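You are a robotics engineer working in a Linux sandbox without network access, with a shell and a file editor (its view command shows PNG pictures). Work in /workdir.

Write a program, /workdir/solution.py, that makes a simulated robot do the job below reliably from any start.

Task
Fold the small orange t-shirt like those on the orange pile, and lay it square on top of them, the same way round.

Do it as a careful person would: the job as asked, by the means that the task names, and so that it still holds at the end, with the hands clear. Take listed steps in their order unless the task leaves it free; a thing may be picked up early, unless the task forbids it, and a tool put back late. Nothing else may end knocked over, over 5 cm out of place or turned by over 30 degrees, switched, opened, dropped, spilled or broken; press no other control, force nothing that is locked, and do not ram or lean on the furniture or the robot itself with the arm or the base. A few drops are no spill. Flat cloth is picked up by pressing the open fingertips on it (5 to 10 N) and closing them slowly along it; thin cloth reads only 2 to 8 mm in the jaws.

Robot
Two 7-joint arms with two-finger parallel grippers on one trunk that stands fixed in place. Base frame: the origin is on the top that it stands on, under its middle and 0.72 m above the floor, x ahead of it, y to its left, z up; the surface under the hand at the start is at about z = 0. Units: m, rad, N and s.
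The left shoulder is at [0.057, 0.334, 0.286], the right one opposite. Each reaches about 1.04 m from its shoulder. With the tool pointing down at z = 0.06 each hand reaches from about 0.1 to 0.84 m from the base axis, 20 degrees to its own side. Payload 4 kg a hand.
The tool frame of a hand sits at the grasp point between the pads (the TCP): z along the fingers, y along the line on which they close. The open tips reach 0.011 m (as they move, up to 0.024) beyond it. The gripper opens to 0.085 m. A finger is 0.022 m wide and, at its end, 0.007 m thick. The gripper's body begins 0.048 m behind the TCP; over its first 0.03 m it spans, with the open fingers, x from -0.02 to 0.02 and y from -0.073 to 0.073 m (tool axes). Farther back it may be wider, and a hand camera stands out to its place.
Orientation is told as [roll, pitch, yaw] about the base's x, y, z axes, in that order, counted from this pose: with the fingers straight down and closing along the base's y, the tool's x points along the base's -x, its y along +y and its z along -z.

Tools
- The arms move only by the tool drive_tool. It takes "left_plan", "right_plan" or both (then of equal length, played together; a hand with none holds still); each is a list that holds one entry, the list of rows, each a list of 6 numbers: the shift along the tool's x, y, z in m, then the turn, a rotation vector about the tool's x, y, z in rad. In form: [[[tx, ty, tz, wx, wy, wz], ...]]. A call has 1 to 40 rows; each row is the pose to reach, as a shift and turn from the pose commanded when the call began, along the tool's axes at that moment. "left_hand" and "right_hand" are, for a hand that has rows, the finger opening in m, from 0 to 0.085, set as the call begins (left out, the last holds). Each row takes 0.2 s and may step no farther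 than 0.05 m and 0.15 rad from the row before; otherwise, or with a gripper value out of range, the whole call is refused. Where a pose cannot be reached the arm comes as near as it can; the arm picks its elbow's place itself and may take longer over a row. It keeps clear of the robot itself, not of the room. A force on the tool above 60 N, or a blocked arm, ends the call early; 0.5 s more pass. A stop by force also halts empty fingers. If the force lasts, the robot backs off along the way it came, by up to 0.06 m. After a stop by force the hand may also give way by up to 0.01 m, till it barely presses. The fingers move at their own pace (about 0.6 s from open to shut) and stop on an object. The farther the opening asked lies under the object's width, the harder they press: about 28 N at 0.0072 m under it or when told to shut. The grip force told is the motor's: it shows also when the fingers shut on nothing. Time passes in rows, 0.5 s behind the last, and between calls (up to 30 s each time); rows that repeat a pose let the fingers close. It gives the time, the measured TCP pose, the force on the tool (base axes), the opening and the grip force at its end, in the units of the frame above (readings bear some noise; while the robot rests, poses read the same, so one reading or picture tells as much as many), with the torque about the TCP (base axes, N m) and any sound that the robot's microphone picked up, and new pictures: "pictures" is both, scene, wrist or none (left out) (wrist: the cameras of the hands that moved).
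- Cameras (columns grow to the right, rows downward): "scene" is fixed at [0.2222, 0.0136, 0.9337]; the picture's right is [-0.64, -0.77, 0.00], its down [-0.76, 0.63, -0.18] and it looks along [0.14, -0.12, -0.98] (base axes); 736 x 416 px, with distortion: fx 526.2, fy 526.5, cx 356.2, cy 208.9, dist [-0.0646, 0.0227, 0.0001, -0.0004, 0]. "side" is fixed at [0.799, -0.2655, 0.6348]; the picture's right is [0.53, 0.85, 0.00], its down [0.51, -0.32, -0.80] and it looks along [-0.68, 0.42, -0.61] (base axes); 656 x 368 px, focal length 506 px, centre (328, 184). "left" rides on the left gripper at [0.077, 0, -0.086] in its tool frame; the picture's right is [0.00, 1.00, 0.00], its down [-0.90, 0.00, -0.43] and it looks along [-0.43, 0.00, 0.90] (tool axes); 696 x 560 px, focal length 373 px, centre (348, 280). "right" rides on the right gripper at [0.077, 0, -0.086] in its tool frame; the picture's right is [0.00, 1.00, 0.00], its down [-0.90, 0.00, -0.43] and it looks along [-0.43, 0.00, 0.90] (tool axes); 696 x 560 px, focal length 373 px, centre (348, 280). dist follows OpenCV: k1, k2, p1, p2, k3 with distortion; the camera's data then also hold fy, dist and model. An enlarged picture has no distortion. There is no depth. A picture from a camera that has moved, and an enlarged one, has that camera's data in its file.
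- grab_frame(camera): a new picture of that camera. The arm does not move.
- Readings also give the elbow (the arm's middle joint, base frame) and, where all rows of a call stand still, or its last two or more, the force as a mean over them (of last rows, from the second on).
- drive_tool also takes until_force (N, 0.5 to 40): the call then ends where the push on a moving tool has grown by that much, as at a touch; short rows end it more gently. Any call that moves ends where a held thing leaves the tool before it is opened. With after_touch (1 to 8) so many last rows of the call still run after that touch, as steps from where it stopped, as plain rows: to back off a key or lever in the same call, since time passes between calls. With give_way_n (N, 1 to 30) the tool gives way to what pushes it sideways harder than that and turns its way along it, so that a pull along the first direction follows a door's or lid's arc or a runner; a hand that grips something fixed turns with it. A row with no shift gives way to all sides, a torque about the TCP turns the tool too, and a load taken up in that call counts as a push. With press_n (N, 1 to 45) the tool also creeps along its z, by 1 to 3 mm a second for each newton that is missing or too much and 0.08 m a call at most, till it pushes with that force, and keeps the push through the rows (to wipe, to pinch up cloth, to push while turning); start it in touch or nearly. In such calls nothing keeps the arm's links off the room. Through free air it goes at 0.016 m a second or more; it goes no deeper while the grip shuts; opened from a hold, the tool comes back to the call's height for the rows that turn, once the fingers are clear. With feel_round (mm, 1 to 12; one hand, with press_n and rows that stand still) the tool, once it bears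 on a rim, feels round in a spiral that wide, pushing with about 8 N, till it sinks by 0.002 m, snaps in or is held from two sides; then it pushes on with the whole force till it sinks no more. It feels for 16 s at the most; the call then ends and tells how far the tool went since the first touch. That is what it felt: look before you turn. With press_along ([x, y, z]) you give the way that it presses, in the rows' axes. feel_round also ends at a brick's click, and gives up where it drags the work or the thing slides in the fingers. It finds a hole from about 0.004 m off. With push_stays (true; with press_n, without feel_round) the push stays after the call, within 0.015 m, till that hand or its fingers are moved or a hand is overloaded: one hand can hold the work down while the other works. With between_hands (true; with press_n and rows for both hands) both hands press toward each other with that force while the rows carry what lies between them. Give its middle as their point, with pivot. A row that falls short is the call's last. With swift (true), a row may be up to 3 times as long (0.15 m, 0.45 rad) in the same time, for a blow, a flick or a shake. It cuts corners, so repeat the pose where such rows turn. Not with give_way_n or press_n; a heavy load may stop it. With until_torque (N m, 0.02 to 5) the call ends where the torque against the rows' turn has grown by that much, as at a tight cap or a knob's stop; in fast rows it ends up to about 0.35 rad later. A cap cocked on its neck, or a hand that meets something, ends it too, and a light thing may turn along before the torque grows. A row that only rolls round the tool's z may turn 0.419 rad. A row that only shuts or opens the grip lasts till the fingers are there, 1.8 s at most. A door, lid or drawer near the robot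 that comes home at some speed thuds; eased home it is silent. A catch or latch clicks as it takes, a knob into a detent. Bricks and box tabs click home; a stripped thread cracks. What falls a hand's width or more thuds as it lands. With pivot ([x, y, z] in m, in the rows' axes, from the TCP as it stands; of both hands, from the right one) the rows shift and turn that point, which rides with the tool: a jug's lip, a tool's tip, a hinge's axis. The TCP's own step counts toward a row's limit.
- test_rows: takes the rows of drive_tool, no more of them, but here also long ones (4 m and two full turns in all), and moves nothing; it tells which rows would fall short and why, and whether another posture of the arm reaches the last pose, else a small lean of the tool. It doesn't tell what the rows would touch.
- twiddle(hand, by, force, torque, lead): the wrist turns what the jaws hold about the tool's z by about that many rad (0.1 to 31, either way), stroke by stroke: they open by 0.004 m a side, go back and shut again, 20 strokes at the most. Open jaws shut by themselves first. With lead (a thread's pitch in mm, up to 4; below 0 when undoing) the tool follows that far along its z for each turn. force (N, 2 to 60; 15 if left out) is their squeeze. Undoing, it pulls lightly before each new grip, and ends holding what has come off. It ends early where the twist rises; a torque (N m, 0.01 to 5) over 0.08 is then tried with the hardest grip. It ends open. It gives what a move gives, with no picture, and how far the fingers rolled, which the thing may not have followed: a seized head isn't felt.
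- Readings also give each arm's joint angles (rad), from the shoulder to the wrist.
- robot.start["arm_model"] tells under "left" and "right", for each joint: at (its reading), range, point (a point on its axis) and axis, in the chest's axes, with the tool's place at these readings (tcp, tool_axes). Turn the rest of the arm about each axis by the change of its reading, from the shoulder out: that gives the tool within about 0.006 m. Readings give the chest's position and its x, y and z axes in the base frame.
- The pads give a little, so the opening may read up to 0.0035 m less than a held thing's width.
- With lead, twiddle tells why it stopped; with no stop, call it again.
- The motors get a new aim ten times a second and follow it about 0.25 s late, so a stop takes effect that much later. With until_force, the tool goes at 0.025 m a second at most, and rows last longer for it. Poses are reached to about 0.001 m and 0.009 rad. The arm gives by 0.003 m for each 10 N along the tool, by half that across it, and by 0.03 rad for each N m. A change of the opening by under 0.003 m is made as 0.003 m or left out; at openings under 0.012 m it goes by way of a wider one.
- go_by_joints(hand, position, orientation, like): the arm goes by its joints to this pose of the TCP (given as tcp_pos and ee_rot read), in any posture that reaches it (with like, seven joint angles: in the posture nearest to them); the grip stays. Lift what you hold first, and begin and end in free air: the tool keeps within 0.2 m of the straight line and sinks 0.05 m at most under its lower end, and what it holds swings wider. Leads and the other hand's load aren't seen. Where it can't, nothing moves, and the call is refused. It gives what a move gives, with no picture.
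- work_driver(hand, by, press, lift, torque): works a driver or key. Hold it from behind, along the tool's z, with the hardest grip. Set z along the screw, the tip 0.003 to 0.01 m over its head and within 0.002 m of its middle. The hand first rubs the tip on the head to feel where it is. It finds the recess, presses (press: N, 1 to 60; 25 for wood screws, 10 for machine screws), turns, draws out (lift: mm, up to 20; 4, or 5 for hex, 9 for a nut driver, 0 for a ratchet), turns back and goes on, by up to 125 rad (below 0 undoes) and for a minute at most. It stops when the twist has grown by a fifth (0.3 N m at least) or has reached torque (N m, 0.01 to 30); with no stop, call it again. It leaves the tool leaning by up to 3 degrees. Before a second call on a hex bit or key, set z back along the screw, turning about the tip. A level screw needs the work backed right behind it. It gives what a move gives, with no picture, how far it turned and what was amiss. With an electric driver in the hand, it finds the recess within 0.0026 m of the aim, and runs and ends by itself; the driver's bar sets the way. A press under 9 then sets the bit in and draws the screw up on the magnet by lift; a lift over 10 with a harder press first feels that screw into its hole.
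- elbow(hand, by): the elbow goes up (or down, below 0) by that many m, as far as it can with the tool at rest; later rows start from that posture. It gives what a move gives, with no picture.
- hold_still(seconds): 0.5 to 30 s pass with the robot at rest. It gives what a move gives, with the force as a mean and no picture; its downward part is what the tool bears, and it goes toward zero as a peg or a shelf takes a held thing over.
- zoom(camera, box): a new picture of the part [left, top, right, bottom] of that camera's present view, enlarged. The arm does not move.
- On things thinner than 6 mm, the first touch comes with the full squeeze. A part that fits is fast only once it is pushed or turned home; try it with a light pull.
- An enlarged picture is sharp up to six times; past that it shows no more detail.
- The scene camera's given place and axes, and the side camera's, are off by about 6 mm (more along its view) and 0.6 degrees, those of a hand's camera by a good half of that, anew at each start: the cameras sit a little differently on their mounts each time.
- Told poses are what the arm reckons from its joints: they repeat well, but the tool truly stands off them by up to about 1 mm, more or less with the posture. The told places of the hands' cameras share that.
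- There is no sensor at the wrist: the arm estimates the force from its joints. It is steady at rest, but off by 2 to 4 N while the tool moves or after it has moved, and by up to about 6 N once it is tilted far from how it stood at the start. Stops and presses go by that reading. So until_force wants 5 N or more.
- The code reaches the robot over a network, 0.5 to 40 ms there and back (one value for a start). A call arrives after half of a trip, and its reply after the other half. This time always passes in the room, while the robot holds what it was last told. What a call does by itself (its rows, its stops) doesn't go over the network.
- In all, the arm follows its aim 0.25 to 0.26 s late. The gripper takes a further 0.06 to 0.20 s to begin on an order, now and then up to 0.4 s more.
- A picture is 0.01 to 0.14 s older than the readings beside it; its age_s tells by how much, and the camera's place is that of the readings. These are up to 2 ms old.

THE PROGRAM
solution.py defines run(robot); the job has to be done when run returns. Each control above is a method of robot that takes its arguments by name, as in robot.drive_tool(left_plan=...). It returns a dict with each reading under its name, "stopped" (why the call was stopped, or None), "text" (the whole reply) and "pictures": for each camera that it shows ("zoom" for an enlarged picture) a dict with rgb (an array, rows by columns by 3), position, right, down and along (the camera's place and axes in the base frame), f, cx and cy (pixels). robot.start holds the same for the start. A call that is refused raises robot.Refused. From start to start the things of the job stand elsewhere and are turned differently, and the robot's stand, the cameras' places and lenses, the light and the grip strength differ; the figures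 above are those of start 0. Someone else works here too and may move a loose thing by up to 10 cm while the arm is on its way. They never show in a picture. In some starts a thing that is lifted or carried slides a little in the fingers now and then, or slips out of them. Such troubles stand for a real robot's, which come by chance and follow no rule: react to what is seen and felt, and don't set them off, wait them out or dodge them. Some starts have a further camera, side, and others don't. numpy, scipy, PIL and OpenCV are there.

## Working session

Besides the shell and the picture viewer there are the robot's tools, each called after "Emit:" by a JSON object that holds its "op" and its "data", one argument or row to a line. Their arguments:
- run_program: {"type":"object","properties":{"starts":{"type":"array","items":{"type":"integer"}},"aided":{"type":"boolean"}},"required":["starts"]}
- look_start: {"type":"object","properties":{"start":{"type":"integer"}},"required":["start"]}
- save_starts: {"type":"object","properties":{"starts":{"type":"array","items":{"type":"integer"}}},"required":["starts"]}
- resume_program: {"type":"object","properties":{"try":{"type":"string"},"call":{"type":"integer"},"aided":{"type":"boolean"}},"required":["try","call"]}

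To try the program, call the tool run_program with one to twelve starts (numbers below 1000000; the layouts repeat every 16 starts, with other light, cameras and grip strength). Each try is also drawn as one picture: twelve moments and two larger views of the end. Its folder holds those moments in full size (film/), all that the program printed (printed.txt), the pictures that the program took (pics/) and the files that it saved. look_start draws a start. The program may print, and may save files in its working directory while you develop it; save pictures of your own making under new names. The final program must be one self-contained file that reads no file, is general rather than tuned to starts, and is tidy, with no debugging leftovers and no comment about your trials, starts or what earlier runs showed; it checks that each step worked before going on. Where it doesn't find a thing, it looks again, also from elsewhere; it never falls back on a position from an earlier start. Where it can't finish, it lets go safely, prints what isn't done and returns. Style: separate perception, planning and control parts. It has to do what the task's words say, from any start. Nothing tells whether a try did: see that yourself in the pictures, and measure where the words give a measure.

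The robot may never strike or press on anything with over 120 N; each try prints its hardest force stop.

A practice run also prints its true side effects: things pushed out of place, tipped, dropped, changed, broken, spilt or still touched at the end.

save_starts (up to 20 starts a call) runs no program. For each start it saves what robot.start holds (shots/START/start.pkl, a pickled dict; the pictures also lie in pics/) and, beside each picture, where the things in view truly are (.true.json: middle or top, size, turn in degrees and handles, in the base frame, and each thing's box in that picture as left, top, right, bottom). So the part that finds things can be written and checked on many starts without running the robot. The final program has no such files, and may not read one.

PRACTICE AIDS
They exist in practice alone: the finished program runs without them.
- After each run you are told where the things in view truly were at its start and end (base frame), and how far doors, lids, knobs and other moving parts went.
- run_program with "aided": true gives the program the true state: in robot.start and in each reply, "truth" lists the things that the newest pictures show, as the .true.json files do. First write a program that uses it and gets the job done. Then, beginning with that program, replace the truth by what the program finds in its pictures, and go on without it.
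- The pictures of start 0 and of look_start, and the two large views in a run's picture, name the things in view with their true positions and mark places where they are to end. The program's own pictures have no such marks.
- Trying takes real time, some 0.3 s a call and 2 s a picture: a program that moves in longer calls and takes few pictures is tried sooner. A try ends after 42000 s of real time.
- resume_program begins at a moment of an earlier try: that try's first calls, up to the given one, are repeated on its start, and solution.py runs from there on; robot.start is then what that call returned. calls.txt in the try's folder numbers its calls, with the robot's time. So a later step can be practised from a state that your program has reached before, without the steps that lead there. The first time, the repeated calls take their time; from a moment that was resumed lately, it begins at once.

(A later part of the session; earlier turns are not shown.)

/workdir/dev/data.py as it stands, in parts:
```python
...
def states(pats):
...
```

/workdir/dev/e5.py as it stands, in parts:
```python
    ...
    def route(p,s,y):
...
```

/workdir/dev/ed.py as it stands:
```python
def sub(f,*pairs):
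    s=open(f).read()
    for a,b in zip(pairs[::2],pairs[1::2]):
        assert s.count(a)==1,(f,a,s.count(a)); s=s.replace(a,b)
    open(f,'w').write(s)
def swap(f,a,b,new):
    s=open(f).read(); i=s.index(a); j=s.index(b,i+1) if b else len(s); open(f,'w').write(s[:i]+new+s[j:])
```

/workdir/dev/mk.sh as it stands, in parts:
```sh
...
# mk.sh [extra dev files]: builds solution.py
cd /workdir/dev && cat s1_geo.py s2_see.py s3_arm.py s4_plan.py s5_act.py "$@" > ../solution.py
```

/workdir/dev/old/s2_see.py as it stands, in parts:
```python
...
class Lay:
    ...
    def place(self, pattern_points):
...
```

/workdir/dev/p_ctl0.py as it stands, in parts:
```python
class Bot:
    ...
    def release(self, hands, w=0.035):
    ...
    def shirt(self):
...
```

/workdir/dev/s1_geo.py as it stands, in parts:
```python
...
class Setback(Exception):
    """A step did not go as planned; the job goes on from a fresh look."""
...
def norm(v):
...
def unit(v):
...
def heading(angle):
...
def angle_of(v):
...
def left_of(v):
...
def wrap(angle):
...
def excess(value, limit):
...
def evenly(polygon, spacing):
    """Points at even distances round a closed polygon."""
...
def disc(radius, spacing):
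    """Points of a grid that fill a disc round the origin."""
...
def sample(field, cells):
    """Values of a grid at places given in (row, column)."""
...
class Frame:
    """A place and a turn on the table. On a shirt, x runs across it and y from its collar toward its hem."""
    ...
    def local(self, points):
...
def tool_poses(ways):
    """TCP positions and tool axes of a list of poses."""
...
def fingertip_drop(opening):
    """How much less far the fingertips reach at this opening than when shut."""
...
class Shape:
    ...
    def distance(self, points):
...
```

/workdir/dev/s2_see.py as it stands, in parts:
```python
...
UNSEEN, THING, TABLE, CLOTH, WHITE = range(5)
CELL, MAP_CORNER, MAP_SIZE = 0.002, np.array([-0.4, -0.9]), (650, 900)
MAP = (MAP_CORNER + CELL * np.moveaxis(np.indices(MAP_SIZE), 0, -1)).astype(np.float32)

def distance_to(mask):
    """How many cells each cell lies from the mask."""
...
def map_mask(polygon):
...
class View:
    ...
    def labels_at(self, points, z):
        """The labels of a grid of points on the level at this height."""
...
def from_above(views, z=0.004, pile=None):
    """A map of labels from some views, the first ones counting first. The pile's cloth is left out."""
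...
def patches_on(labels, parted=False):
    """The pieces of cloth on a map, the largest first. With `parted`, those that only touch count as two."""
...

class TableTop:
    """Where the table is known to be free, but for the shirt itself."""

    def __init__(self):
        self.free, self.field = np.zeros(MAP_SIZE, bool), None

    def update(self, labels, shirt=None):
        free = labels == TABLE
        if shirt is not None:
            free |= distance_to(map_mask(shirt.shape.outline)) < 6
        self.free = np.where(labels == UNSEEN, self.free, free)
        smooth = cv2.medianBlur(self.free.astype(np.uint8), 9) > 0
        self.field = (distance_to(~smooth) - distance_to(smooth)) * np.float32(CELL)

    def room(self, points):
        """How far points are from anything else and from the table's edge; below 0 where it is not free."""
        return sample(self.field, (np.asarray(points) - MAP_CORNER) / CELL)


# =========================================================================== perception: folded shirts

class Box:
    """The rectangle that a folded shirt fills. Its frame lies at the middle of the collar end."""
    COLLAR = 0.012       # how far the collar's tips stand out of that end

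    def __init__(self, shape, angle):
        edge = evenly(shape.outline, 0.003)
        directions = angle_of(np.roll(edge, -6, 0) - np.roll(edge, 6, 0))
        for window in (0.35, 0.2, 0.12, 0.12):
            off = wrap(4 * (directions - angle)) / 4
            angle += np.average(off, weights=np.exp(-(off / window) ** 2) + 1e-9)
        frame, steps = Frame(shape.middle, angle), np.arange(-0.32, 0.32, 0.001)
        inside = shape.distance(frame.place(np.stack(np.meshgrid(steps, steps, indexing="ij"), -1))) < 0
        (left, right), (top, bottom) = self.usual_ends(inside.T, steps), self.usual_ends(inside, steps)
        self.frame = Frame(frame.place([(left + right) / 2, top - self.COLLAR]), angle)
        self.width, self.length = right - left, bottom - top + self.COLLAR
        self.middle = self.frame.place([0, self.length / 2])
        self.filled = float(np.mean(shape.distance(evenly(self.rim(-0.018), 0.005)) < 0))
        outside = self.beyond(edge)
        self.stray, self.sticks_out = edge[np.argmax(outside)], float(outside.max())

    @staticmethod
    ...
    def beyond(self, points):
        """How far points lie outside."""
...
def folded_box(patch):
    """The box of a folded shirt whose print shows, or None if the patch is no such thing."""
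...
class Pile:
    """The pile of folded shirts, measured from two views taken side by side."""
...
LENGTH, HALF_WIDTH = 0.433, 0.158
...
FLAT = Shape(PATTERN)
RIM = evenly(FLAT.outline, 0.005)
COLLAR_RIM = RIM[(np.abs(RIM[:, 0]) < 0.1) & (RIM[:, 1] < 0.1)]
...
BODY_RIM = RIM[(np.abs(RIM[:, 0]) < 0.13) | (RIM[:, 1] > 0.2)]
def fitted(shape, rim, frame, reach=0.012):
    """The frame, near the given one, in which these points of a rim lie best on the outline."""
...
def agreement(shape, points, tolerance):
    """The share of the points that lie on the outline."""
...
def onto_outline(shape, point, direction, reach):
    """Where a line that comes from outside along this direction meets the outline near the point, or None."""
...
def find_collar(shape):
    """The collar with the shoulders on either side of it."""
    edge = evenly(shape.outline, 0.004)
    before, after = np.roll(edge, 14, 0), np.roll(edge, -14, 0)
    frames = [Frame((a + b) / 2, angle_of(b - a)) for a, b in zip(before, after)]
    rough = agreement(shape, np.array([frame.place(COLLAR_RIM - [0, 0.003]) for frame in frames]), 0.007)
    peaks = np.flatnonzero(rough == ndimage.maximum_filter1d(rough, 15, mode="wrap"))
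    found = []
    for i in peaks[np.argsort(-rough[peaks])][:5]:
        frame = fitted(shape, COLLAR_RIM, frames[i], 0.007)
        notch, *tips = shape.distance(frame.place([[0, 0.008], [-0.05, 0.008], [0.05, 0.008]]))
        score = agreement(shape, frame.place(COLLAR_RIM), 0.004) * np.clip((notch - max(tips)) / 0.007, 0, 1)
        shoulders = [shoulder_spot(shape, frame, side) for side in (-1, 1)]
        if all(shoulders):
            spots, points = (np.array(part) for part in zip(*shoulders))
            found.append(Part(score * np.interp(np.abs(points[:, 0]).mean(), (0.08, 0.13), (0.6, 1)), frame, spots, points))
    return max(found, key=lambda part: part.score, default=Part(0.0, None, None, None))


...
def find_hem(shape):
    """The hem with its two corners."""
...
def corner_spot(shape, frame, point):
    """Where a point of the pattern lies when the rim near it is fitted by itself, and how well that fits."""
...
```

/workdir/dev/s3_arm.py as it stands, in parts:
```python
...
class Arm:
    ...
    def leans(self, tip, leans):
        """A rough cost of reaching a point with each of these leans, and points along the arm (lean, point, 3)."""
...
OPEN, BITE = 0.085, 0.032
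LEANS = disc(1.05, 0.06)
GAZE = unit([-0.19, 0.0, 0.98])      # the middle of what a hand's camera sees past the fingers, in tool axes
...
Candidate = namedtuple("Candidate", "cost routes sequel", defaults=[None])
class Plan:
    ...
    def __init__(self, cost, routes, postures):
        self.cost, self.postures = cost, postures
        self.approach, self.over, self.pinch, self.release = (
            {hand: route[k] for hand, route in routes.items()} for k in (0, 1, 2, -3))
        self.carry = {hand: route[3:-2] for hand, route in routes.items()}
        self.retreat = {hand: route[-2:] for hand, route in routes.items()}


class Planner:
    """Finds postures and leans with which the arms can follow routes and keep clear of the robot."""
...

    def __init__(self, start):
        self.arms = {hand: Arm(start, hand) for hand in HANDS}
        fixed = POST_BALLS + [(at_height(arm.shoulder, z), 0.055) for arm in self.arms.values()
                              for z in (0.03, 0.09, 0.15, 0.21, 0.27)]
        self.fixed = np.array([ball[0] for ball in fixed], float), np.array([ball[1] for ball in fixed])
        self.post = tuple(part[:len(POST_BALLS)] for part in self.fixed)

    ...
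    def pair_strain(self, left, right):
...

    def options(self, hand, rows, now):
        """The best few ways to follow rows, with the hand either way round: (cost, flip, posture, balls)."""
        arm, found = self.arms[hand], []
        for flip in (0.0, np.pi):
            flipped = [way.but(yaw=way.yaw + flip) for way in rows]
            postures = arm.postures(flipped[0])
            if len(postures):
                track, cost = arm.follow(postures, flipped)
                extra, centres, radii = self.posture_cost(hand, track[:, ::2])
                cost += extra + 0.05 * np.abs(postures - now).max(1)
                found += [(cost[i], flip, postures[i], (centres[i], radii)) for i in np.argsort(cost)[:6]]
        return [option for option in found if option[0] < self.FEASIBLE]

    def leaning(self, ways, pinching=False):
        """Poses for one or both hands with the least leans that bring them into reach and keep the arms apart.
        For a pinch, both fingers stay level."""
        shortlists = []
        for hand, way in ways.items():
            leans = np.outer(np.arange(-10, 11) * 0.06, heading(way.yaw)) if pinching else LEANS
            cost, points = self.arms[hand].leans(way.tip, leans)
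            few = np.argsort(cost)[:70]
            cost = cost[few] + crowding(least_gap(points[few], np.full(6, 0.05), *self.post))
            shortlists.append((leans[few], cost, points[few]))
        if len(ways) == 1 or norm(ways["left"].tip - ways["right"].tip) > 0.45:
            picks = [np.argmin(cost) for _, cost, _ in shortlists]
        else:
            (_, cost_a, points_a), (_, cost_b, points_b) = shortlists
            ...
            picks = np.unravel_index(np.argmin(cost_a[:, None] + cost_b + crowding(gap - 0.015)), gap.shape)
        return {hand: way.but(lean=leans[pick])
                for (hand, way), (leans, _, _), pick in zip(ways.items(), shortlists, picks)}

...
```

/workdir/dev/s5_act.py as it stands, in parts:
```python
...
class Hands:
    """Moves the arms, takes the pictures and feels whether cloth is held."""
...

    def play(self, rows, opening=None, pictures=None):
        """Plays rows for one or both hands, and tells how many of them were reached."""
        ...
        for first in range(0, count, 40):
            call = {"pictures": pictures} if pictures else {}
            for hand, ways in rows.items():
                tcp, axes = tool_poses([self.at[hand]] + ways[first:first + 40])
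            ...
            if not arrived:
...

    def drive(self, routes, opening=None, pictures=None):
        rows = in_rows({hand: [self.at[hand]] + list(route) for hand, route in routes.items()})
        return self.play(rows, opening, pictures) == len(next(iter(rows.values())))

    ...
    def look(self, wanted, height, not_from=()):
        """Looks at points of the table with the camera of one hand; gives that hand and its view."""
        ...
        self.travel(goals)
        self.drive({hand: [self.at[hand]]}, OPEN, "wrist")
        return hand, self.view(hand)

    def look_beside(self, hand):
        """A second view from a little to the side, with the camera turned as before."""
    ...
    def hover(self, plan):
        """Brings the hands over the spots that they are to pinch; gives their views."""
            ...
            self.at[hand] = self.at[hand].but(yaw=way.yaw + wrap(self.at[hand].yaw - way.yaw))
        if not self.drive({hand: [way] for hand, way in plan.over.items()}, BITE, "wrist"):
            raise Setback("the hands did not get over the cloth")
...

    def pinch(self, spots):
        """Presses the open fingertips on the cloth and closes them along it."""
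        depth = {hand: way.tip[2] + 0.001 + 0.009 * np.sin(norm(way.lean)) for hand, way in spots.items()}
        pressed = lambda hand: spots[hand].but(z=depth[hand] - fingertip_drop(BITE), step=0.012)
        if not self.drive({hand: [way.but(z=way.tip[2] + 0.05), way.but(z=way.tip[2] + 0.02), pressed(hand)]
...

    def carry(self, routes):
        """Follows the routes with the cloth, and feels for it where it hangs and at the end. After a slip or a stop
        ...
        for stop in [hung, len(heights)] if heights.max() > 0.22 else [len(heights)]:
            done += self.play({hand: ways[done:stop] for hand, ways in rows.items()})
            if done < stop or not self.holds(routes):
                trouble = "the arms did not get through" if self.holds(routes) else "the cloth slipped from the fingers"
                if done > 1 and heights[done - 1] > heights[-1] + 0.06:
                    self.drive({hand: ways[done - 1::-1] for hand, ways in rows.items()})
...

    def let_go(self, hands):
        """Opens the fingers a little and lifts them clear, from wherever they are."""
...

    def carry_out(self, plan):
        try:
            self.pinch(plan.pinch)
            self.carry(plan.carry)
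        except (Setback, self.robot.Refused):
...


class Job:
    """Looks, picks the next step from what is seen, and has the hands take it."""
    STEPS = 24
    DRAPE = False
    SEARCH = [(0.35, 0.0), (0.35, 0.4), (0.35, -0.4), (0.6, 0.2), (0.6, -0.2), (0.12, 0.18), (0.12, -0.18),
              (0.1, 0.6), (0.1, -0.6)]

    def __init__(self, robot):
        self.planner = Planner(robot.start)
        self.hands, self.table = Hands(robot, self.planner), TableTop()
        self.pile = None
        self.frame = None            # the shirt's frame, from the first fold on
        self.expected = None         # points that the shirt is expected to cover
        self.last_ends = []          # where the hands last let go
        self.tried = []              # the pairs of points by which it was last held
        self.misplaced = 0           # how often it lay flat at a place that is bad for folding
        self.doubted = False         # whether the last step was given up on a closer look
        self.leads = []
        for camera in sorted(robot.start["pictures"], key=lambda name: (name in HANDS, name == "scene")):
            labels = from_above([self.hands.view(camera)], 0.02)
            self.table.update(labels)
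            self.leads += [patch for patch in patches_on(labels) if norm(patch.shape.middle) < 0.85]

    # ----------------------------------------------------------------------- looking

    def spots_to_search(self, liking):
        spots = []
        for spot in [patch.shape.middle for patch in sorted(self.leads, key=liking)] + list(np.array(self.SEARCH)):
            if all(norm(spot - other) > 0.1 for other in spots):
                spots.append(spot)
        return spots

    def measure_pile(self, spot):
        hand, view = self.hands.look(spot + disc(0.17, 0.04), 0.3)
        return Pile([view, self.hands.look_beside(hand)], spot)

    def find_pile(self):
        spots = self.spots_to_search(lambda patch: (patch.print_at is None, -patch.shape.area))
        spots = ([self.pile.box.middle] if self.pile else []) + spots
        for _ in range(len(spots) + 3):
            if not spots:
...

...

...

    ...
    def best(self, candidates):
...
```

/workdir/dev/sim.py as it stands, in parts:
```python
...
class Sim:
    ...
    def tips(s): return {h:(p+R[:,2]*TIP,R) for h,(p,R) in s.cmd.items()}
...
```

View /workdir/m.png

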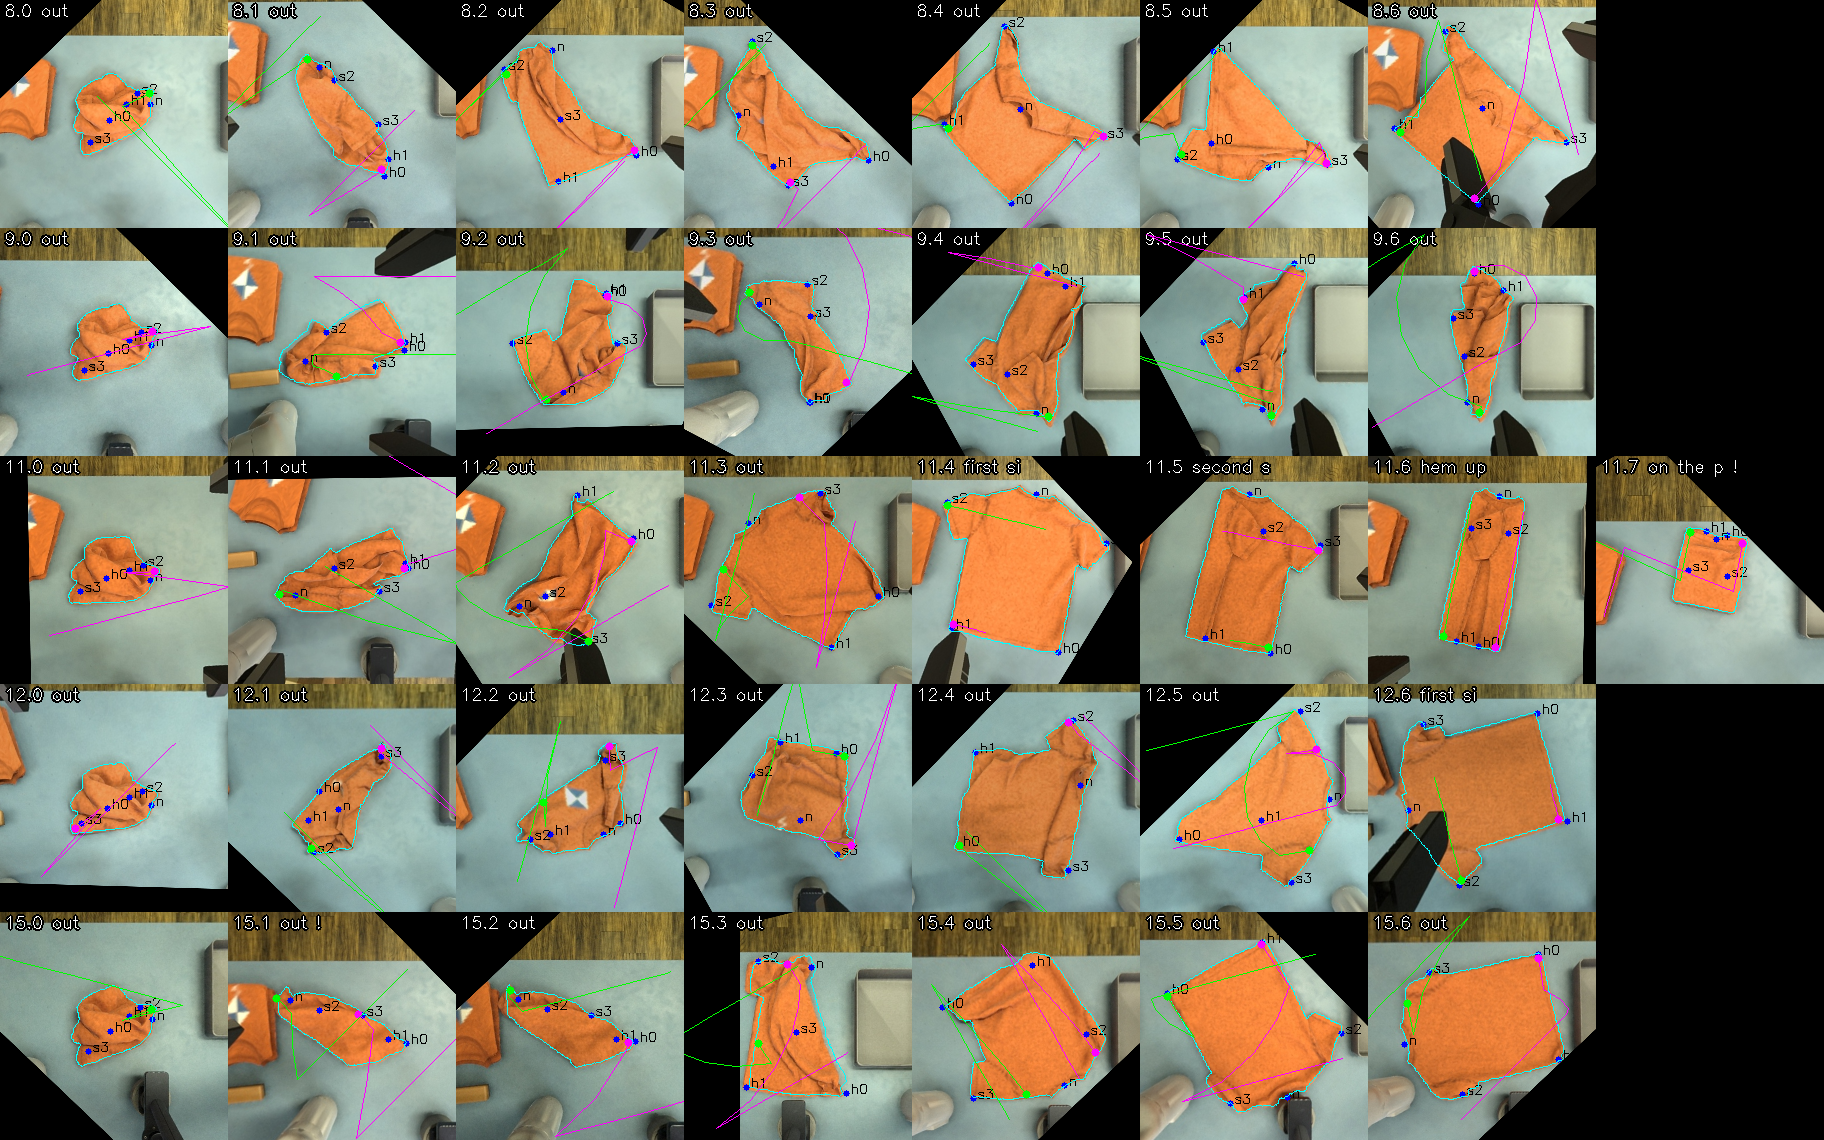

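```bash
cd /workdir/dev; export OMP_NUM_THREADS=1 OPENBLAS_NUM_THREADS=1; cat > t20.py <<'E'
from data import *
S=states(['009*']); N='h0 h1 s2 s3 n'.split()
for s,nx in zip(S,S[1:]):
    if s.get('name')=='lay it out' and len(s['routes'])==1 and nx['run']==s['run'] and 'setback' not in s:
        h=list(s['routes'])[0]; e=max(s['calls'],key=lambda e:e['r'][h+'_tcp_pos'][2]*(e['r'][h+'_width']<.02)); T=[t for t in e['r'].get('truth') or [] if 'small' in t['name']]
        if not T: continue
        P=np.array(T[0]['own_corners']+[T[0]['neck']]); tip=np.array(e['r'][h+'_tcp_pos'])-[0,0,.024]
        print(s['id'],'z%.2f w%.1f'%(tip[2],e['r'][h+'_width']*1e3),'hang',dict(zip(N,np.round((tip[2]-P[:,2])*100).astype(int).tolist())),'laid',np.round(norm(nx['P'][:,:2]-s['routes'][h][-1,:2])*100).astype(int).tolist(),'far %.2f'%norm(nx['outline']-s['routes'][h][-1,:2]).max())
A=[]
for s in S:
    if s['k'] and s.get('name')=='lay it out':
        for p,o,sh in s['patch'].shape.tips():
            d=norm(s['P'][:,:2]-p); A.append((sh,(d[:4]<.025).sum(),d[:2].min()<.025))
A=np.array(A)
for lo,hi in zip([.52,.58,.62,.66,.7,.74,.78,.82],[.58,.62,.66,.7,.74,.78,.82,1]):
    m=(A[:,0]>=lo)&(A[:,0]<hi); print(lo,m.sum(),'one corner %.2f two %.2f hem %.2f'%((A[m,1]==1).mean(),(A[m,1]>1).mean(),A[m,2].mean()))
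s=[s for s in S if s['id']=='9.3'][0]; free=np.unpackbits(s['free'])[:650*900].reshape(650,900)>0
print(s['cost'],[r[-1,:2] for r in s['routes'].values()], MAP[free][:,0].max(), [MAP[:,j,0][free[:,j]].max() for j in range(350,520,20)])
for s in S:
    if s['k']==0: print(s['id'],[(N[np.argmin(norm(s['P'][:,:2]-p))],round(float(norm(s['P'][:,:2]-p).min()),2),round(sh,2),round(float(norm(p-s['patch'].shape.middle)),2)) for p,o,sh in s['patch'].shape.tips() if sh>.57])
E
python t20.py 2>&1 | sed 's/np.float32//g; s/np.float64//g'
```

```text
0.0 z0.54 w4.4 hang {'h0': 41, 'h1': 38, 's2': 19, 's3': 25, 'n': 1} laid [31, 31, 12, 21, 2] far 0.32
1.0 z0.54 w3.5 hang {'h0': 41, 'h1': 39, 's2': 19, 's3': 26, 'n': 1} laid [28, 30, 12, 19, 1] far 0.30
3.0 z0.54 w4.8 hang {'h0': 25, 'h1': 42, 's2': 42, 's3': 2, 'n': 21} laid [24, 38, 36, 3, 16] far 0.39
3.2 z0.54 w3.6 hang {'h0': 26, 'h1': 0, 's2': 31, 's3': 46, 'n': 41} laid [28, 2, 34, 47, 42] far 0.46
4.0 z0.54 w4.0 hang {'h0': 41, 'h1': 37, 's2': 17, 's3': 26, 'n': 1} laid [28, 28, 9, 19, 3] far 0.28
6.0 z0.54 w4.3 hang {'h0': 27, 'h1': 43, 's2': 43, 's3': 1, 'n': 21} laid [20, 25, 32, 2, 17] far 0.33
7.0 z0.54 w4.0 hang {'h0': 41, 'h1': 39, 's2': 19, 's3': 25, 'n': 1} laid [28, 30, 14, 19, 2] far 0.32
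8.0 z0.54 w4.8 hang {'h0': 42, 'h1': 39, 's2': 19, 's3': 27, 'n': 2} laid [38, 35, 8, 26, 3] far 0.37
9.0 z0.54 w4.4 hang {'h0': 41, 'h1': 37, 's2': 16, 's3': 27, 'n': 3} laid [28, 28, 10, 20, 1] far 0.28
11.0 z0.54 w2.3 hang {'h0': 43, 'h1': 40, 's2': 19, 's3': 25, 'n': 2} laid [31, 30, 11, 22, 2] far 0.32
12.0 z0.54 w4.5 hang {'h0': 27, 'h1': 44, 's2': 43, 's3': 1, 'n': 22} laid [18, 25, 31, 2, 17] far 0.32
15.0 z0.54 w3.6 hang {'h0': 39, 'h1': 37, 's2': 19, 's3': 25, 'n': 2} laid [36, 31, 10, 21, 1] far 0.36
0.52 164 one corner 0.01 two 0.00 hem 0.01
0.58 44 one corner 0.09 two 0.00 hem 0.02
0.62 79 one corner 0.13 two 0.00 hem 0.04
0.66 57 one corner 0.33 two 0.02 hem 0.16
0.7 84 one corner 0.64 two 0.05 hem 0.36
0.74 36 one corner 0.56 two 0.00 hem 0.47
0.78 20 one corner 0.65 two 0.00 hem 0.25
0.82 14 one corner 0.79 two 0.00 hem 0.29
2.6199308300554085 [array([ 0.14132615, -0.21212448]), array([ 0.49867383, -0.3078755 ])] 0.898 [(0.538), (0.536), (0.536), (0.86), (0.534), (0.536), (0.534), (0.536), (0.536)]
0.0 [('n', 0.04, (0.58), 0.11), ('n', 0.04, (0.77), 0.14), ('s2', 0.09, (0.66), 0.11), ('h0', 0.11, (0.62), 0.1), ('s3', 0.06, (0.63), 0.11), ('s3', 0.04, (0.74), 0.14)]
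1.0 [('n', 0.04, (0.59), 0.11), ('n', 0.04, (0.76), 0.14), ('s2', 0.09, (0.66), 0.11), ('h0', 0.11, (0.62), 0.1), ('s3', 0.06, (0.64), 0.11), ('s3', 0.03, (0.74), 0.14)]
3.0 [('n', 0.04, (0.6), 0.11), ('n', 0.04, (0.74), 0.13), ('s2', 0.09, (0.64), 0.11), ('h0', 0.11, (0.64), 0.1), ('s3', 0.06, (0.64), 0.11), ('s3', 0.04, (0.76), 0.14)]
4.0 [('n', 0.03, (0.59), 0.11), ('n', 0.05, (0.78), 0.14), ('s2', 0.09, (0.66), 0.11), ('h0', 0.11, (0.61), 0.1), ('s3', 0.06, (0.65), 0.11), ('s3', 0.03, (0.74), 0.14)]
6.0 [('n', 0.04, (0.6), 0.11), ('n', 0.04, (0.76), 0.14), ('s2', 0.09, (0.65), 0.11), ('h0', 0.11, (0.63), 0.11), ('s3', 0.06, (0.64), 0.11), ('s3', 0.04, (0.76), 0.14)]
7.0 [('n', 0.04, (0.6), 0.11), ('n', 0.04, (0.77), 0.14), ('s2', 0.09, (0.66), 0.11), ('h0', 0.11, (0.62), 0.1), ('s3', 0.06, (0.64), 0.11), ('s3', 0.04, (0.74), 0.14)]
8.0 [('n', 0.03, (0.59), 0.11), ('n', 0.04, (0.77), 0.14), ('s2', 0.09, (0.66), 0.11), ('h0', 0.11, (0.61), 0.1), ('s3', 0.06, (0.65), 0.11), ('s3', 0.04, (0.74), 0.14)]
9.0 [('n', 0.03, (0.59), 0.11), ('s2', 0.04, (0.78), 0.14), ('s2', 0.1, (0.67), 0.11), ('h0', 0.12, (0.61), 0.1), ('s3', 0.07, (0.66), 0.11), ('s3', 0.03, (0.73), 0.14)]
11.0 [('n', 0.04, (0.58), 0.11), ('n', 0.04, (0.76), 0.14), ('s2', 0.09, (0.66), 0.11), ('h0', 0.11, (0.62), 0.1), ('s3', 0.06, (0.64), 0.11), ('s3', 0.04, (0.74), 0.14)]
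12.0 [('n', 0.04, (0.6), 0.11), ('n', 0.04, (0.74), 0.13), ('s2', 0.1, (0.66), 0.11), ('h0', 0.11, (0.64), 0.1), ('s3', 0.06, (0.65), 0.11), ('s3', 0.04, (0.76), 0.14)]
15.0 [('n', 0.04, (0.58), 0.11), ('n', 0.04, (0.75), 0.14), ('h1', 0.1, (0.65), 0.11), ('h0', 0.11, (0.63), 0.11), ('s3', 0.07, (0.64), 0.11), ('s3', 0.05, (0.75), 0.14)]
```

```bash
cd /workdir/dev; export OMP_NUM_THREADS=1 OPENBLAS_NUM_THREADS=1; cp s2_see.py old/s2_b.py; cp s3_arm.py old/s3_b.py; cp s4_plan.py old/s4_b.py; cp s5_act.py old/s5_b.py
cat > e6.py <<'E'
from ed import *
swap('s2_see.py','class TableTop:','# =========================================================================== perception: folded shirts','''class TableTop:
    """Where the table is known to be free, but for the shirt itself."""

    def __init__(self):
        self.bare, self.free = np.zeros(MAP_SIZE, bool), np.zeros(MAP_SIZE, bool)
        self.to_rim = self.to_things = None

    def update(self, labels, shirt=None):
        free = labels == TABLE
        self.bare |= cv2.medianBlur(free.astype(np.uint8), 9) > 0
        if shirt is not None:
            free |= distance_to(map_mask(shirt.shape.outline)) < 6
        self.free = np.where(labels == UNSEEN, self.free, free)
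        outlines = cv2.findContours(self.bare.astype(np.uint8), cv2.RETR_EXTERNAL, cv2.CHAIN_APPROX_SIMPLE)[0]
        top = np.zeros(MAP_SIZE, np.uint8)
        if outlines:
            cv2.fillConvexPoly(top, cv2.convexHull(max(outlines, key=cv2.contourArea)), 1)
        smooth = (cv2.medianBlur(self.free.astype(np.uint8), 9) & top) > 0
        self.to_rim = (distance_to(~smooth) - distance_to(smooth)) * np.float32(CELL)
        self.to_things = distance_to(~smooth & (distance_to(top == 0) > 10)) * np.float32(CELL)

    def room(self, points):
        """How far points are from anything else and from the table's edge; below 0 where it is not free."""
        return sample(self.to_rim, (np.asarray(points) - MAP_CORNER) / CELL)

    def clearance(self, points):
        """How far points are from the other things on the table."""
        return sample(self.to_things, (np.asarray(points) - MAP_CORNER) / CELL)


''')
sub('s2_see.py','''        outside = self.beyond(edge)
        self.stray, self.sticks_out = edge[np.argmax(outside)], float(outside.max())
''','''        self.sticks_out = float(self.beyond(edge).max())
''',
'''    found = []
    for i in peaks[np.argsort(-rough[peaks])][:5]:
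        frame = fitted(shape, COLLAR_RIM, frames[i], 0.007)
        notch, *tips = shape.distance(frame.place([[0, 0.008], [-0.05, 0.008], [0.05, 0.008]]))
        score = agreement(shape, frame.place(COLLAR_RIM), 0.004) * np.clip((notch - max(tips)) / 0.007, 0, 1)
''','''    found = []
    for i, squeeze in itertools.product(peaks[np.argsort(-rough[peaks])][:6], ([1.0, 1.0], [0.88, 1.0])):
        rim = COLLAR_RIM * squeeze
        frame = fitted(shape, rim, frames[i], 0.007)
        notch, *tips = shape.distance(frame.place(np.array([[0, 0.008], [-0.05, 0.008], [0.05, 0.008]]) * squeeze))
        score = squeeze[0] * agreement(shape, frame.place(rim), 0.004) * np.clip((notch - max(tips)) / 0.007, 0, 1)
''')
open('s2_see.py','a').write('''

def body_frame(shape, parts):
    """The frame in which the shirt's body fits its outline best, and how far that outline is off."""
    frames = [fitted(shape, BODY_RIM, part.frame, 0.02) for part in parts if part.score > 0.2]
    found = [(frame, np.percentile(np.abs(shape.distance(frame.place(BODY_RIM))), 93)) for frame in frames]
    return min(found, key=lambda fit: fit[1], default=(None, np.inf))


def sleeve_end(shape, frame, side):
    """The point of a sleeve that lies farthest out, in the shirt's frame."""
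    edge = frame.local(shape.outline)
    edge = edge[edge[:, 1] < 0.22]
    return edge[np.argmax(side * edge[:, 0] - 0.15 * np.abs(edge[:, 1] - 0.08))]


def half_folded(shape, angle, side, crease):
    """For a shirt with this side folded in: its frame, and its crease's distance from the middle as a line over y."""
    rim = BODY_RIM[side * BODY_RIM[:, 0] < 0.06]
    frame = fitted(shape, rim, Frame(Frame(shape.middle, angle).place([0.04 * side, -0.21]), angle), 0.025)
    heights = np.linspace(0.07, 0.39, 7)
    edge = [onto_outline(shape, frame.place([side * crease, y]), -side * frame.axes[0], 0.028) for y in heights]
    if agreement(shape, frame.place(rim), 0.012) < 0.65 or any(point is None for point in edge):
        return None
    return frame, np.polyfit(heights, np.abs(frame.local(edge)[:, 0]), 1)


def end_spots(shape, box, at_collar, inset=0.008):
    """Two spots just inside one end of a folded shirt, near its corners; in the box's frame."""
    y, inward = (0.0, 1) if at_collar else (box.length, -1)
    spots = []
    for side in (-1, 1):
        rim = onto_outline(shape, box.frame.place([side * box.width / 2, y + 0.045 * inward]), -side * box.frame.axes[0], 0.03)
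        x = (side * box.width / 2 if rim is None else box.frame.local(rim)[0]) - side * 0.018
        end = onto_outline(shape, box.frame.place([x, y]), inward * box.frame.axes[1], 0.04)
        spots.append([x, (y if end is None else box.frame.local(end)[1]) + inset * inward])
    return np.array(spots)
''')
sub('s3_arm.py','''    def __init__(self, start):
        self.arms =''','''    def __init__(self, start, table):
        self.table = table
        self.arms =''',
'''    def options(self, hand, rows, now):''','''    def clutter(self, rows):
        """Cost of the hand's nearness to other things and to the table's edge, where it is down at the table."""
        rows = [way for way in rows if way.tip[2] < 0.028]
        if not rows:
            return 0.0
        tcp, tool = tool_poses(rows)
        centres = tcp[:, None] + LOW_BALLS[:, :3] @ tool.transpose(0, 2, 1)
        gap = np.maximum(centres[..., 2] - THING_HEIGHT, self.table.clearance(centres[..., :2])) - LOW_BALLS[:, 3]
        room = self.table.room(np.array([way.tip[:2] for way in rows]))
        return (excess(0.005, gap.min()) / 0.004) ** 2 + (excess(0.022, room.min()) / 0.004) ** 2

    def options(self, hand, rows, now):''',
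'''            postures = arm.postures(flipped[0])
            if len(postures):
''','''            clutter = self.clutter(flipped)
            postures = arm.postures(flipped[0]) if clutter < self.FEASIBLE else []
            if len(postures):
''','cost += extra + 0.05 *','cost += extra + clutter + 0.05 *',
'''LEANS = disc''','''THING_HEIGHT = 0.05  # how high the other things on the table are taken to be
LOW_BALLS = np.array([(0, 0.024, 0, 0.016), (0, -0.024, 0, 0.016), (0, 0.035, -0.06, 0.028), (0, -0.035, -0.06, 0.028),
                      (0.077, 0, -0.095, 0.03)])
LEANS = disc''',
'return {hand: way.but(lean=leans[pick])\n','return {hand: way.but(lean=leans[pick] + pinching * way.lean)\n',
'''        self.cost, self.postures = cost, postures
''','''        self.cost, self.postures, self.bite, self.shake = cost, postures, BITE, False
''')
E
python e6.py
cat > s4_plan.py <<'E'


# =========================================================================== planning: laying the shirt out

BODY = np.vstack([RIM[::5], [p for p in disc(0.35, 0.04) + [0, LENGTH / 2] if FLAT.distance(p) < -0.015]])
# The way down on which hanging cloth stays taut: the way still to go and the height, as shares of its length,
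# and the share of the drag still to come.
DESCENT = ((1.0, 1.04, 1.0), (0.83, 0.94, 0.88), (0.65, 0.81, 0.7), (0.42, 0.63, 0.42), (0.13, 0.31, 0.18),
           (0.02, 0.09, 0.06), (0.0, 0.0, 0.0))
LET_GO = 0.012       # the fingertips' height over the cloth's bed when they open


class Hold:
    """Where to pinch the shirt, and the room that it takes when laid from there. `ends` and `cover` are given in
    the frame of the lay, whose y runs from the hands to the cloth's tail. `pattern` is that frame on the pattern,
    where that is known; `final` tells that the shirt should come to lie flat on its face; `outward` is the direction
    of the corner that a single hand takes; `seat` is the height at which the spots lie."""

    def __init__(self, kind, spots, span, cover, drop, drag, cost=0.0, pattern=None, final=False, outward=None, seat=0.0):
        self.kind, self.spots, self.cover, self.drop, self.drag = kind, np.array(spots), cover, drop, drag
        self.cost, self.pattern, self.final, self.outward, self.seat = cost, pattern, final, outward, seat
        self.ends = np.array([[-span / 2, 0], [span / 2, 0]])[:len(spots)]

    @classmethod
    def by_pattern(cls, kind, spots, points, cost, final):
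        if left_of(points[1] - points[0]) @ (FLAT.middle - points[0]) < 0:
            spots, points = spots[::-1], points[::-1]
        frame = Frame(points.mean(0), angle_of(points[1] - points[0]))
        cover, span = frame.local(BODY), max(norm(spots[1] - spots[0]), norm(points[1] - points[0]))
        return cls(kind, spots, span, cover, cover[:, 1].max(), 0.05, cost, frame, final)

    @classmethod
    def by_tip(cls, spot, outward, seat=0.0):
        return cls("tip", [spot], 0.0, trapezium(0.1, 0.26, 0.47), 0.5, 0.15, outward=outward, seat=seat)

    @classmethod
    def by_ends(cls, spots):
        span = norm(spots[1] - spots[0])
        drop = np.interp(span, (0.34, 0.46), (0.42, 0.33))
        return cls("ends", spots, span, trapezium(span + 0.06, 0.25, drop - 0.02), drop, 0.12)


def trapezium(near_width, far_width, length):
    return np.array([(across * np.interp(y, (0, length), (near_width, far_width)), y)
                     for across in np.linspace(-0.5, 0.5, 9) for y in np.linspace(-0.03, length, 11)])


def collar_holds(part, face_up):
    """From its shoulders the shirt is laid on its face; if the arms cannot do that, on its back for now."""
    points = part.points * (MIRROR if face_up else 1)
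    return [Hold.by_pattern("collar", part.spots, points, 0.0, True),
            Hold.by_pattern("collar", part.spots, points * MIRROR, 16.0, False)]


def hem_holds(part):
    """From its hem the shirt is laid either side up, to bring its collar out."""
    return [Hold.by_pattern("hem", part.spots, part.points * side, 0.0, False) for side in (1, MIRROR)]


def blind_holds(shape, last_ends, hangs):
    """Holds at corners of a shirt whose lie is not understood, best first. It is hung by one corner and laid, which
    brings another corner to its far end; once both ends are true corners, it is taken by the two. `hangs` tells how
    often in a row it has hung by one corner."""
    tips = [(point - 0.014 * outward, outward, sharp) for point, outward, sharp in shape.tips()]
    held = lambda spot: any(norm(spot - end) < 0.06 for end in last_ends)
    found = []
    for spot, outward, sharp in tips:
        far = norm(spot - (last_ends[0] if hangs else shape.middle))
        found.append((sharp + 0.7 * far - 0.2 * held(spot), [Hold.by_tip(spot, outward)]))
    least_span, least_sharp = (0.43, 0.66) if hangs == 1 else (0.35, 0.62)
    for (a, _, sharp_a), (b, _, sharp_b) in itertools.combinations(tips if hangs else [], 2):
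        if norm(a - b) > least_span and min(sharp_a, sharp_b) > least_sharp:
            found.append((sharp_a + sharp_b + 1.5 * norm(a - b), [Hold.by_ends([a, b]), Hold.by_ends([b, a])]))
    return [holds for _, holds in sorted(found, key=lambda choice: -choice[0])]


def taut_descent(drop, drag):
    """The way down for cloth that hangs this far: (way still to go, height over its bed)."""
    return [(way * drop + pull * drag, height * drop) for way, height, pull in DESCENT]


def carry_routes(hands, spots, ends, tail, descent, middle, lines=None, seat=0.0, bed=0.0, lean=(0.0, 0.0)):
    """Routes that lift cloth by these spots till it hangs free, and lay it down with the hands ending at `ends`
    and the cloth behind them in the direction `tail`. `lines` are a single hand's yaw before and after."""
    order = np.array([1 if hand == "left" else -1 for hand in hands]) * (len(hands) - 1)
    if lines is None:
        lines = [wrap(angle_of(order @ pair) - np.pi / 2) + np.pi / 2 for pair in (spots, ends)]
    spans = norm(spots[0] - spots[-1]), norm(ends[0] - ends[-1])
    start, end, drop = spots.mean(0), ends.mean(0), descent[0][1]
    lifted, hung = start + 0.7 * (middle - start), end + tail * descent[0][0]
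    stations = [(start, seat, 0.0), (start + 0.25 * (middle - start), seat + 0.35 * drop, 0.0), (lifted, seat + drop, 0.0)]
    count = max(2, int(np.ceil(abs(lines[1] - lines[0]) / 0.5)))
    stations += [(lifted + share * (hung - lifted), drop + max(seat, bed) + 0.04, share)
                 for share in np.arange(1, count + 1) / count]
    stations += [(end + tail * way, bed + LET_GO + height, 1.0) for way, height in descent]
    routes = {hand: [] for hand in hands}
    for centre, z, share in stations:
        line, span = np.interp(share, (0, 1), lines), np.interp(share, (0, 1), spans)
        for hand, side in zip(hands, order):
            routes[hand].append(Way(centre + side * span / 2 * heading(line), z, line, lean))
    return routes


def lay_candidates(hold, middle, planner, folder):
    """Places on the table for the shirt, with the routes that lay it there."""
    table, origins = planner.table, MAP[::10, ::10].reshape(-1, 2)
    origins = origins[table.room(origins) > 0.015].astype(float)
    tail = hold.cover[hold.cover[:, 1] > 0.8 * hold.drop] + [0, hold.drag]
    cover, weights = np.vstack([hold.cover, tail]), np.r_[np.full(len(hold.cover), 0.12), np.full(len(tail), 0.02)]
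    if hold.pattern is not None:
        weights[np.flatnonzero(np.abs(BODY[:, 0]) > HALF_WIDTH + 0.02)] = 0.05
    next_spots = hold.cover[hold.cover[:, 1] > 0.8 * hold.drop][::3]
    found = []
    for angle in np.arange(24) * np.pi / 12:
        turn = Frame((0, 0), angle)
        placed = lambda points: origins + turn.place(points)[:, None]
        cost = hold.cost + weights @ np.clip(1 - table.room(placed(cover)) / 0.03, 0, 2.5) ** 2
        ends, hung = placed(hold.ends), placed(hold.ends + [0, hold.drop + hold.drag])
        cost += ((excess(0.035, table.room(ends)) / 0.012) ** 2 + (excess(0.06, table.clearance(ends)) / 0.015) ** 2
                 + 0.5 * excess(0.12, table.room(ends))).sum(0)
        if hold.final:
            cost += folder.strain(lambda points: placed(hold.pattern.local(points)))
        else:
            cost += np.minimum(6, np.minimum(*[planner.strain(hand, placed(next_spots)) for hand in HANDS])
                               + (excess(0.06, table.clearance(placed(next_spots))) / 0.03) ** 2).mean(0)
        for hands in itertools.permutations(HANDS, len(hold.spots)):
            if len(hands) == 1:
                total = cost + sum(weight * planner.strain(hands[0], points[0])
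                                   for weight, points in ((1, hold.spots), (1, ends), (0.5, hung)))
                lines = [(angle_of(hold.outward), angle_of(hold.outward) + wrap(angle + spin - angle_of(hold.outward)))
                         for spin in (np.pi / 2, np.pi)]
            else:
                left, right = hands.index("left"), hands.index("right")
                total = cost + sum(weight * planner.pair_strain(points[left], points[right])
                                   for weight, points in ((1, hold.spots), (1, ends), (0.5, hung)))
                lines = [None]
            i = np.argmin(total)
            sequel = None
            if hold.final:
                sequel = partial(folder.cost, Frame(placed(hold.pattern.local([[0, 0]]))[0, i], angle - hold.pattern.angle))
            found += [Candidate(total[i] + (0.1 * abs(line[1] - line[0]) if line else 0),
                                carry_routes(hands, hold.spots, ends[:, i], turn.axes[1],
                                             taut_descent(hold.drop, hold.drag), middle, line, hold.seat), sequel)
                      for line in lines]
    return found


# =========================================================================== planning: folding

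SLEEVE, SIDE_HEM = np.array([0.237, 0.103]), np.array([HALF_WIDTH - 0.008, LENGTH - 0.016])
ACROSS = np.array([[-0.074, 0.0], [0.074, 0.0]])
# How much farther than the spot where the fingers open the pinched cloth comes to lie.
SIDE_CREEP, END_CREEP, LAY_CREEP = 0.028, 0.034, 0.012


class Folder:
    """Plans the folds that give the shirt the size of those on the pile, and the move onto it."""
    FLIP = False

    def __init__(self, planner, pile, joints):
        self.planner, self.pile, self.joints = planner, pile, joints
        self.crease, self.length = pile.box.width / 2 + 0.002, pile.box.length + 0.005

    def fold(self, spots, landings, bed):
        """Takes edges up at these spots and over to where they are to land."""
        routes = []
        for spot, landing in zip(spots, landings):
            half, yaw = (spot - landing) / 2, angle_of(spot - landing) + np.pi / 2
            routes.append([Way(spot, 0.0, yaw)] + [
                Way(landing + half * (1 + np.cos(t)), (bed + LET_GO) * min(1, t) + 0.78 * norm(half) * np.sin(t), yaw,
                    step=0.035) for t in np.arange(1, 9) * np.pi / 8])
        return self.planner.best([Candidate(0.1 * sum(map(self.planner.strain, hands, spots)), dict(zip(hands, routes)))
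                                  for hands in itertools.permutations(HANDS)], self.joints)

    def side(self, frame, points, creases):
        """Folds the side with these points in, along a line that passes them this far from the shirt's middle."""
        landings = points.copy()
        landings[:, 0] = np.sign(points[:, 0]) * (2 * creases - np.abs(points[:, 0]) + SIDE_CREEP)
        return self.fold(frame.place(points), frame.place(landings), 0.003)

    def side_of(self, shape, frame, side, first_crease=None):
        """Folds a side in by its sleeve and its hem corner; the second one at an even distance from the first."""
        points = np.array([sleeve_end(shape, frame, side) - [0.011 * side, 0],
                           frame.local(corner_spot(shape, frame, SIDE_HEM * [side, 1])[0])])
        off = 0.0 if first_crease is None else np.polyval(first_crease, points[:, 1]) - self.crease
        return self.side(frame, points, self.crease - np.clip(off, -0.01, 0.01))

    def chest(self, frame, points):
        """Folds the strip's upper half down over the lower one, so that it lies face up."""
        if self.FLIP:
            return self.fold(frame.place(points), frame.place(points * [1, 0] + [0, 0.045 + END_CREEP]), 0.008)
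        return self.fold(frame.place(points), frame.place(points * [1, -1] + [0, 2 * self.length - END_CREEP]), 0.008)

    def transfer(self, frame, length, points):
        """Takes the packet by these points at its fold and lays it on the pile."""
        box = self.pile.box
        ends = box.frame.place(points + [0, (box.length - length) / 2 - LAY_CREEP])
        tail, lean = -box.frame.axes[1], (0, 0)
        if self.FLIP:
            ends = box.frame.place(points * MIRROR + [0, (box.length - length) / 2 + LAY_CREEP])
            tail, lean = -tail, 0.1 * frame.axes[1]
        plan = self.planner.best([Candidate(0.0, carry_routes(
            hands, frame.place(points), ends, tail, taut_descent(length - (0.035 if self.FLIP else 0.015), 0.06),
            frame.place([0, length / 2]), bed=self.pile.top + 0.011, lean=lean))
            for hands in itertools.permutations(HANDS)], self.joints)
        if plan and self.FLIP:
            plan.bite = 0.046
        return plan

    def cost(self, frame):
        """What the folds and the move to the pile would cost the arms, for a shirt lying flat in this frame."""
        packet = Frame(frame.place([0, 2 * self.length]), frame.angle + np.pi)
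        plans = [self.side(frame, np.array([SLEEVE, SIDE_HEM]) * side, self.crease) for side in (1, MIRROR)]
        if self.FLIP:
            plans += [self.chest(frame, ACROSS + [0, LENGTH - 0.008]), self.transfer(frame, self.length, ACROSS + [0, 0.033])]
        else:
            plans += [self.chest(frame, ACROSS + [0, 0.024]), self.transfer(packet, self.length, ACROSS + [0, self.length - 0.008])]
        return sum(0.7 * plan.cost if plan else 15.0 for plan in plans)

    def strain(self, place):
        """A rough cost of the same, for many shirts at once whose pattern `place` puts on the table."""
        strain, table = self.planner.pair_strain, self.planner.table
        pairs = [place(points) for points in (np.array([SLEEVE, SIDE_HEM]), np.array([SLEEVE, SIDE_HEM]) * MIRROR,
                                              ACROSS + [0, 0.024], ACROSS + [0, 2 * self.length - 0.024 - END_CREEP])]
        cost = sum(np.minimum(strain(a, b), strain(b, a)) for a, b in pairs)
        fold = ACROSS + [0, 0.03 if self.FLIP else self.length]
        cost += np.minimum(*[strain(*place(hold)) + strain(*self.pile.box.frame.place(hold[::-1]))
                             for hold in (fold, fold[::-1])])
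        pinched = np.concatenate(pairs)
        cramped = excess(0.035, table.room(pinched)) ** 2 + excess(0.055, table.clearance(pinched)) ** 2
        return 0.4 * cost + cramped.sum(0) / 0.015 ** 2
E
python - <<'E'
from ed import *
sub('s5_act.py',
'in plan.over.items()}, BITE, "wrist"):','in plan.over.items()}, plan.bite, "wrist"):',
'def pinch(self, spots):','def pinch(self, spots, bite):','fingertip_drop(BITE), step','fingertip_drop(bite), step',
'def carry(self, routes):','def carry(self, routes, shake):',
'''            done += self.play({hand: ways[done:stop] for hand, ways in rows.items()})
''','''            done += self.play({hand: ways[done:stop] for hand, ways in rows.items()})
            if shake and done == hung:
                self.shake({hand: unit(ways[-1].tip - ways[hung - 1].tip) for hand, ways in rows.items()})
''',
'''    def let_go(self, hands):''','''    def shake(self, directions):
        """Jerks the hanging cloth back and up, so that it unrolls."""
        self.play({hand: [self.at[hand].but(xy=self.at[hand].tip[:2] + 0.09 * out * direction[:2],
                                            z=self.at[hand].tip[2] + 0.07 * out) for out in (1, 1, 0, 0, 1, 1, 0, 0, 0)]
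                   for hand, direction in directions.items()}, swift=True)

    def let_go(self, hands):''',
'def play(self, rows, opening=None, pictures=None):','def play(self, rows, opening=None, **options):',
'''            call = {"pictures": pictures} if pictures else {}
''','''            call = dict(options)
''',
'def drive(self, routes, opening=None, pictures=None):','def drive(self, routes, opening=None, **options):',
'self.play(rows, opening, pictures) ==','self.play(rows, opening, **options) ==',
'OPEN, "wrist")','OPEN, pictures="wrist")','plan.bite, "wrist")','plan.bite, pictures="wrist")',
'self.pinch(plan.pinch)\n            self.carry(plan.carry)','self.pinch(plan.pinch, plan.bite)\n            self.carry(plan.carry, plan.shake)')
swap('s5_act.py','class Job:',None,'''class Job:
    """Looks, picks the next step from what is seen, and has the hands take it."""
    STEPS = 40
    SHAKE = False
    SEARCH = [(0.35, 0.0), (0.35, 0.4), (0.35, -0.4), (0.6, 0.2), (0.6, -0.2), (0.12, 0.18), (0.12, -0.18),
              (0.1, 0.6), (0.1, -0.6)]

    def __init__(self, robot):
        self.table = TableTop()
        self.planner = Planner(robot.start, self.table)
        self.hands = Hands(robot, self.planner)
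        self.pile = None
        self.angle = None            # how the shirt is turned, from the first fold on
        self.expected = None         # points that the shirt is expected to cover
        self.last_ends = []          # where the hands last let go
        self.holds = []              # the kinds of hold by which it has been laid out
        self.refused = 0             # how often it lay flat, but not well enough to be folded
        self.on_pile = []            # spots at which to take it off the pile, if it lies there badly
        self.doubted = False         # whether the last step was given up on a closer look
        self.leads = []
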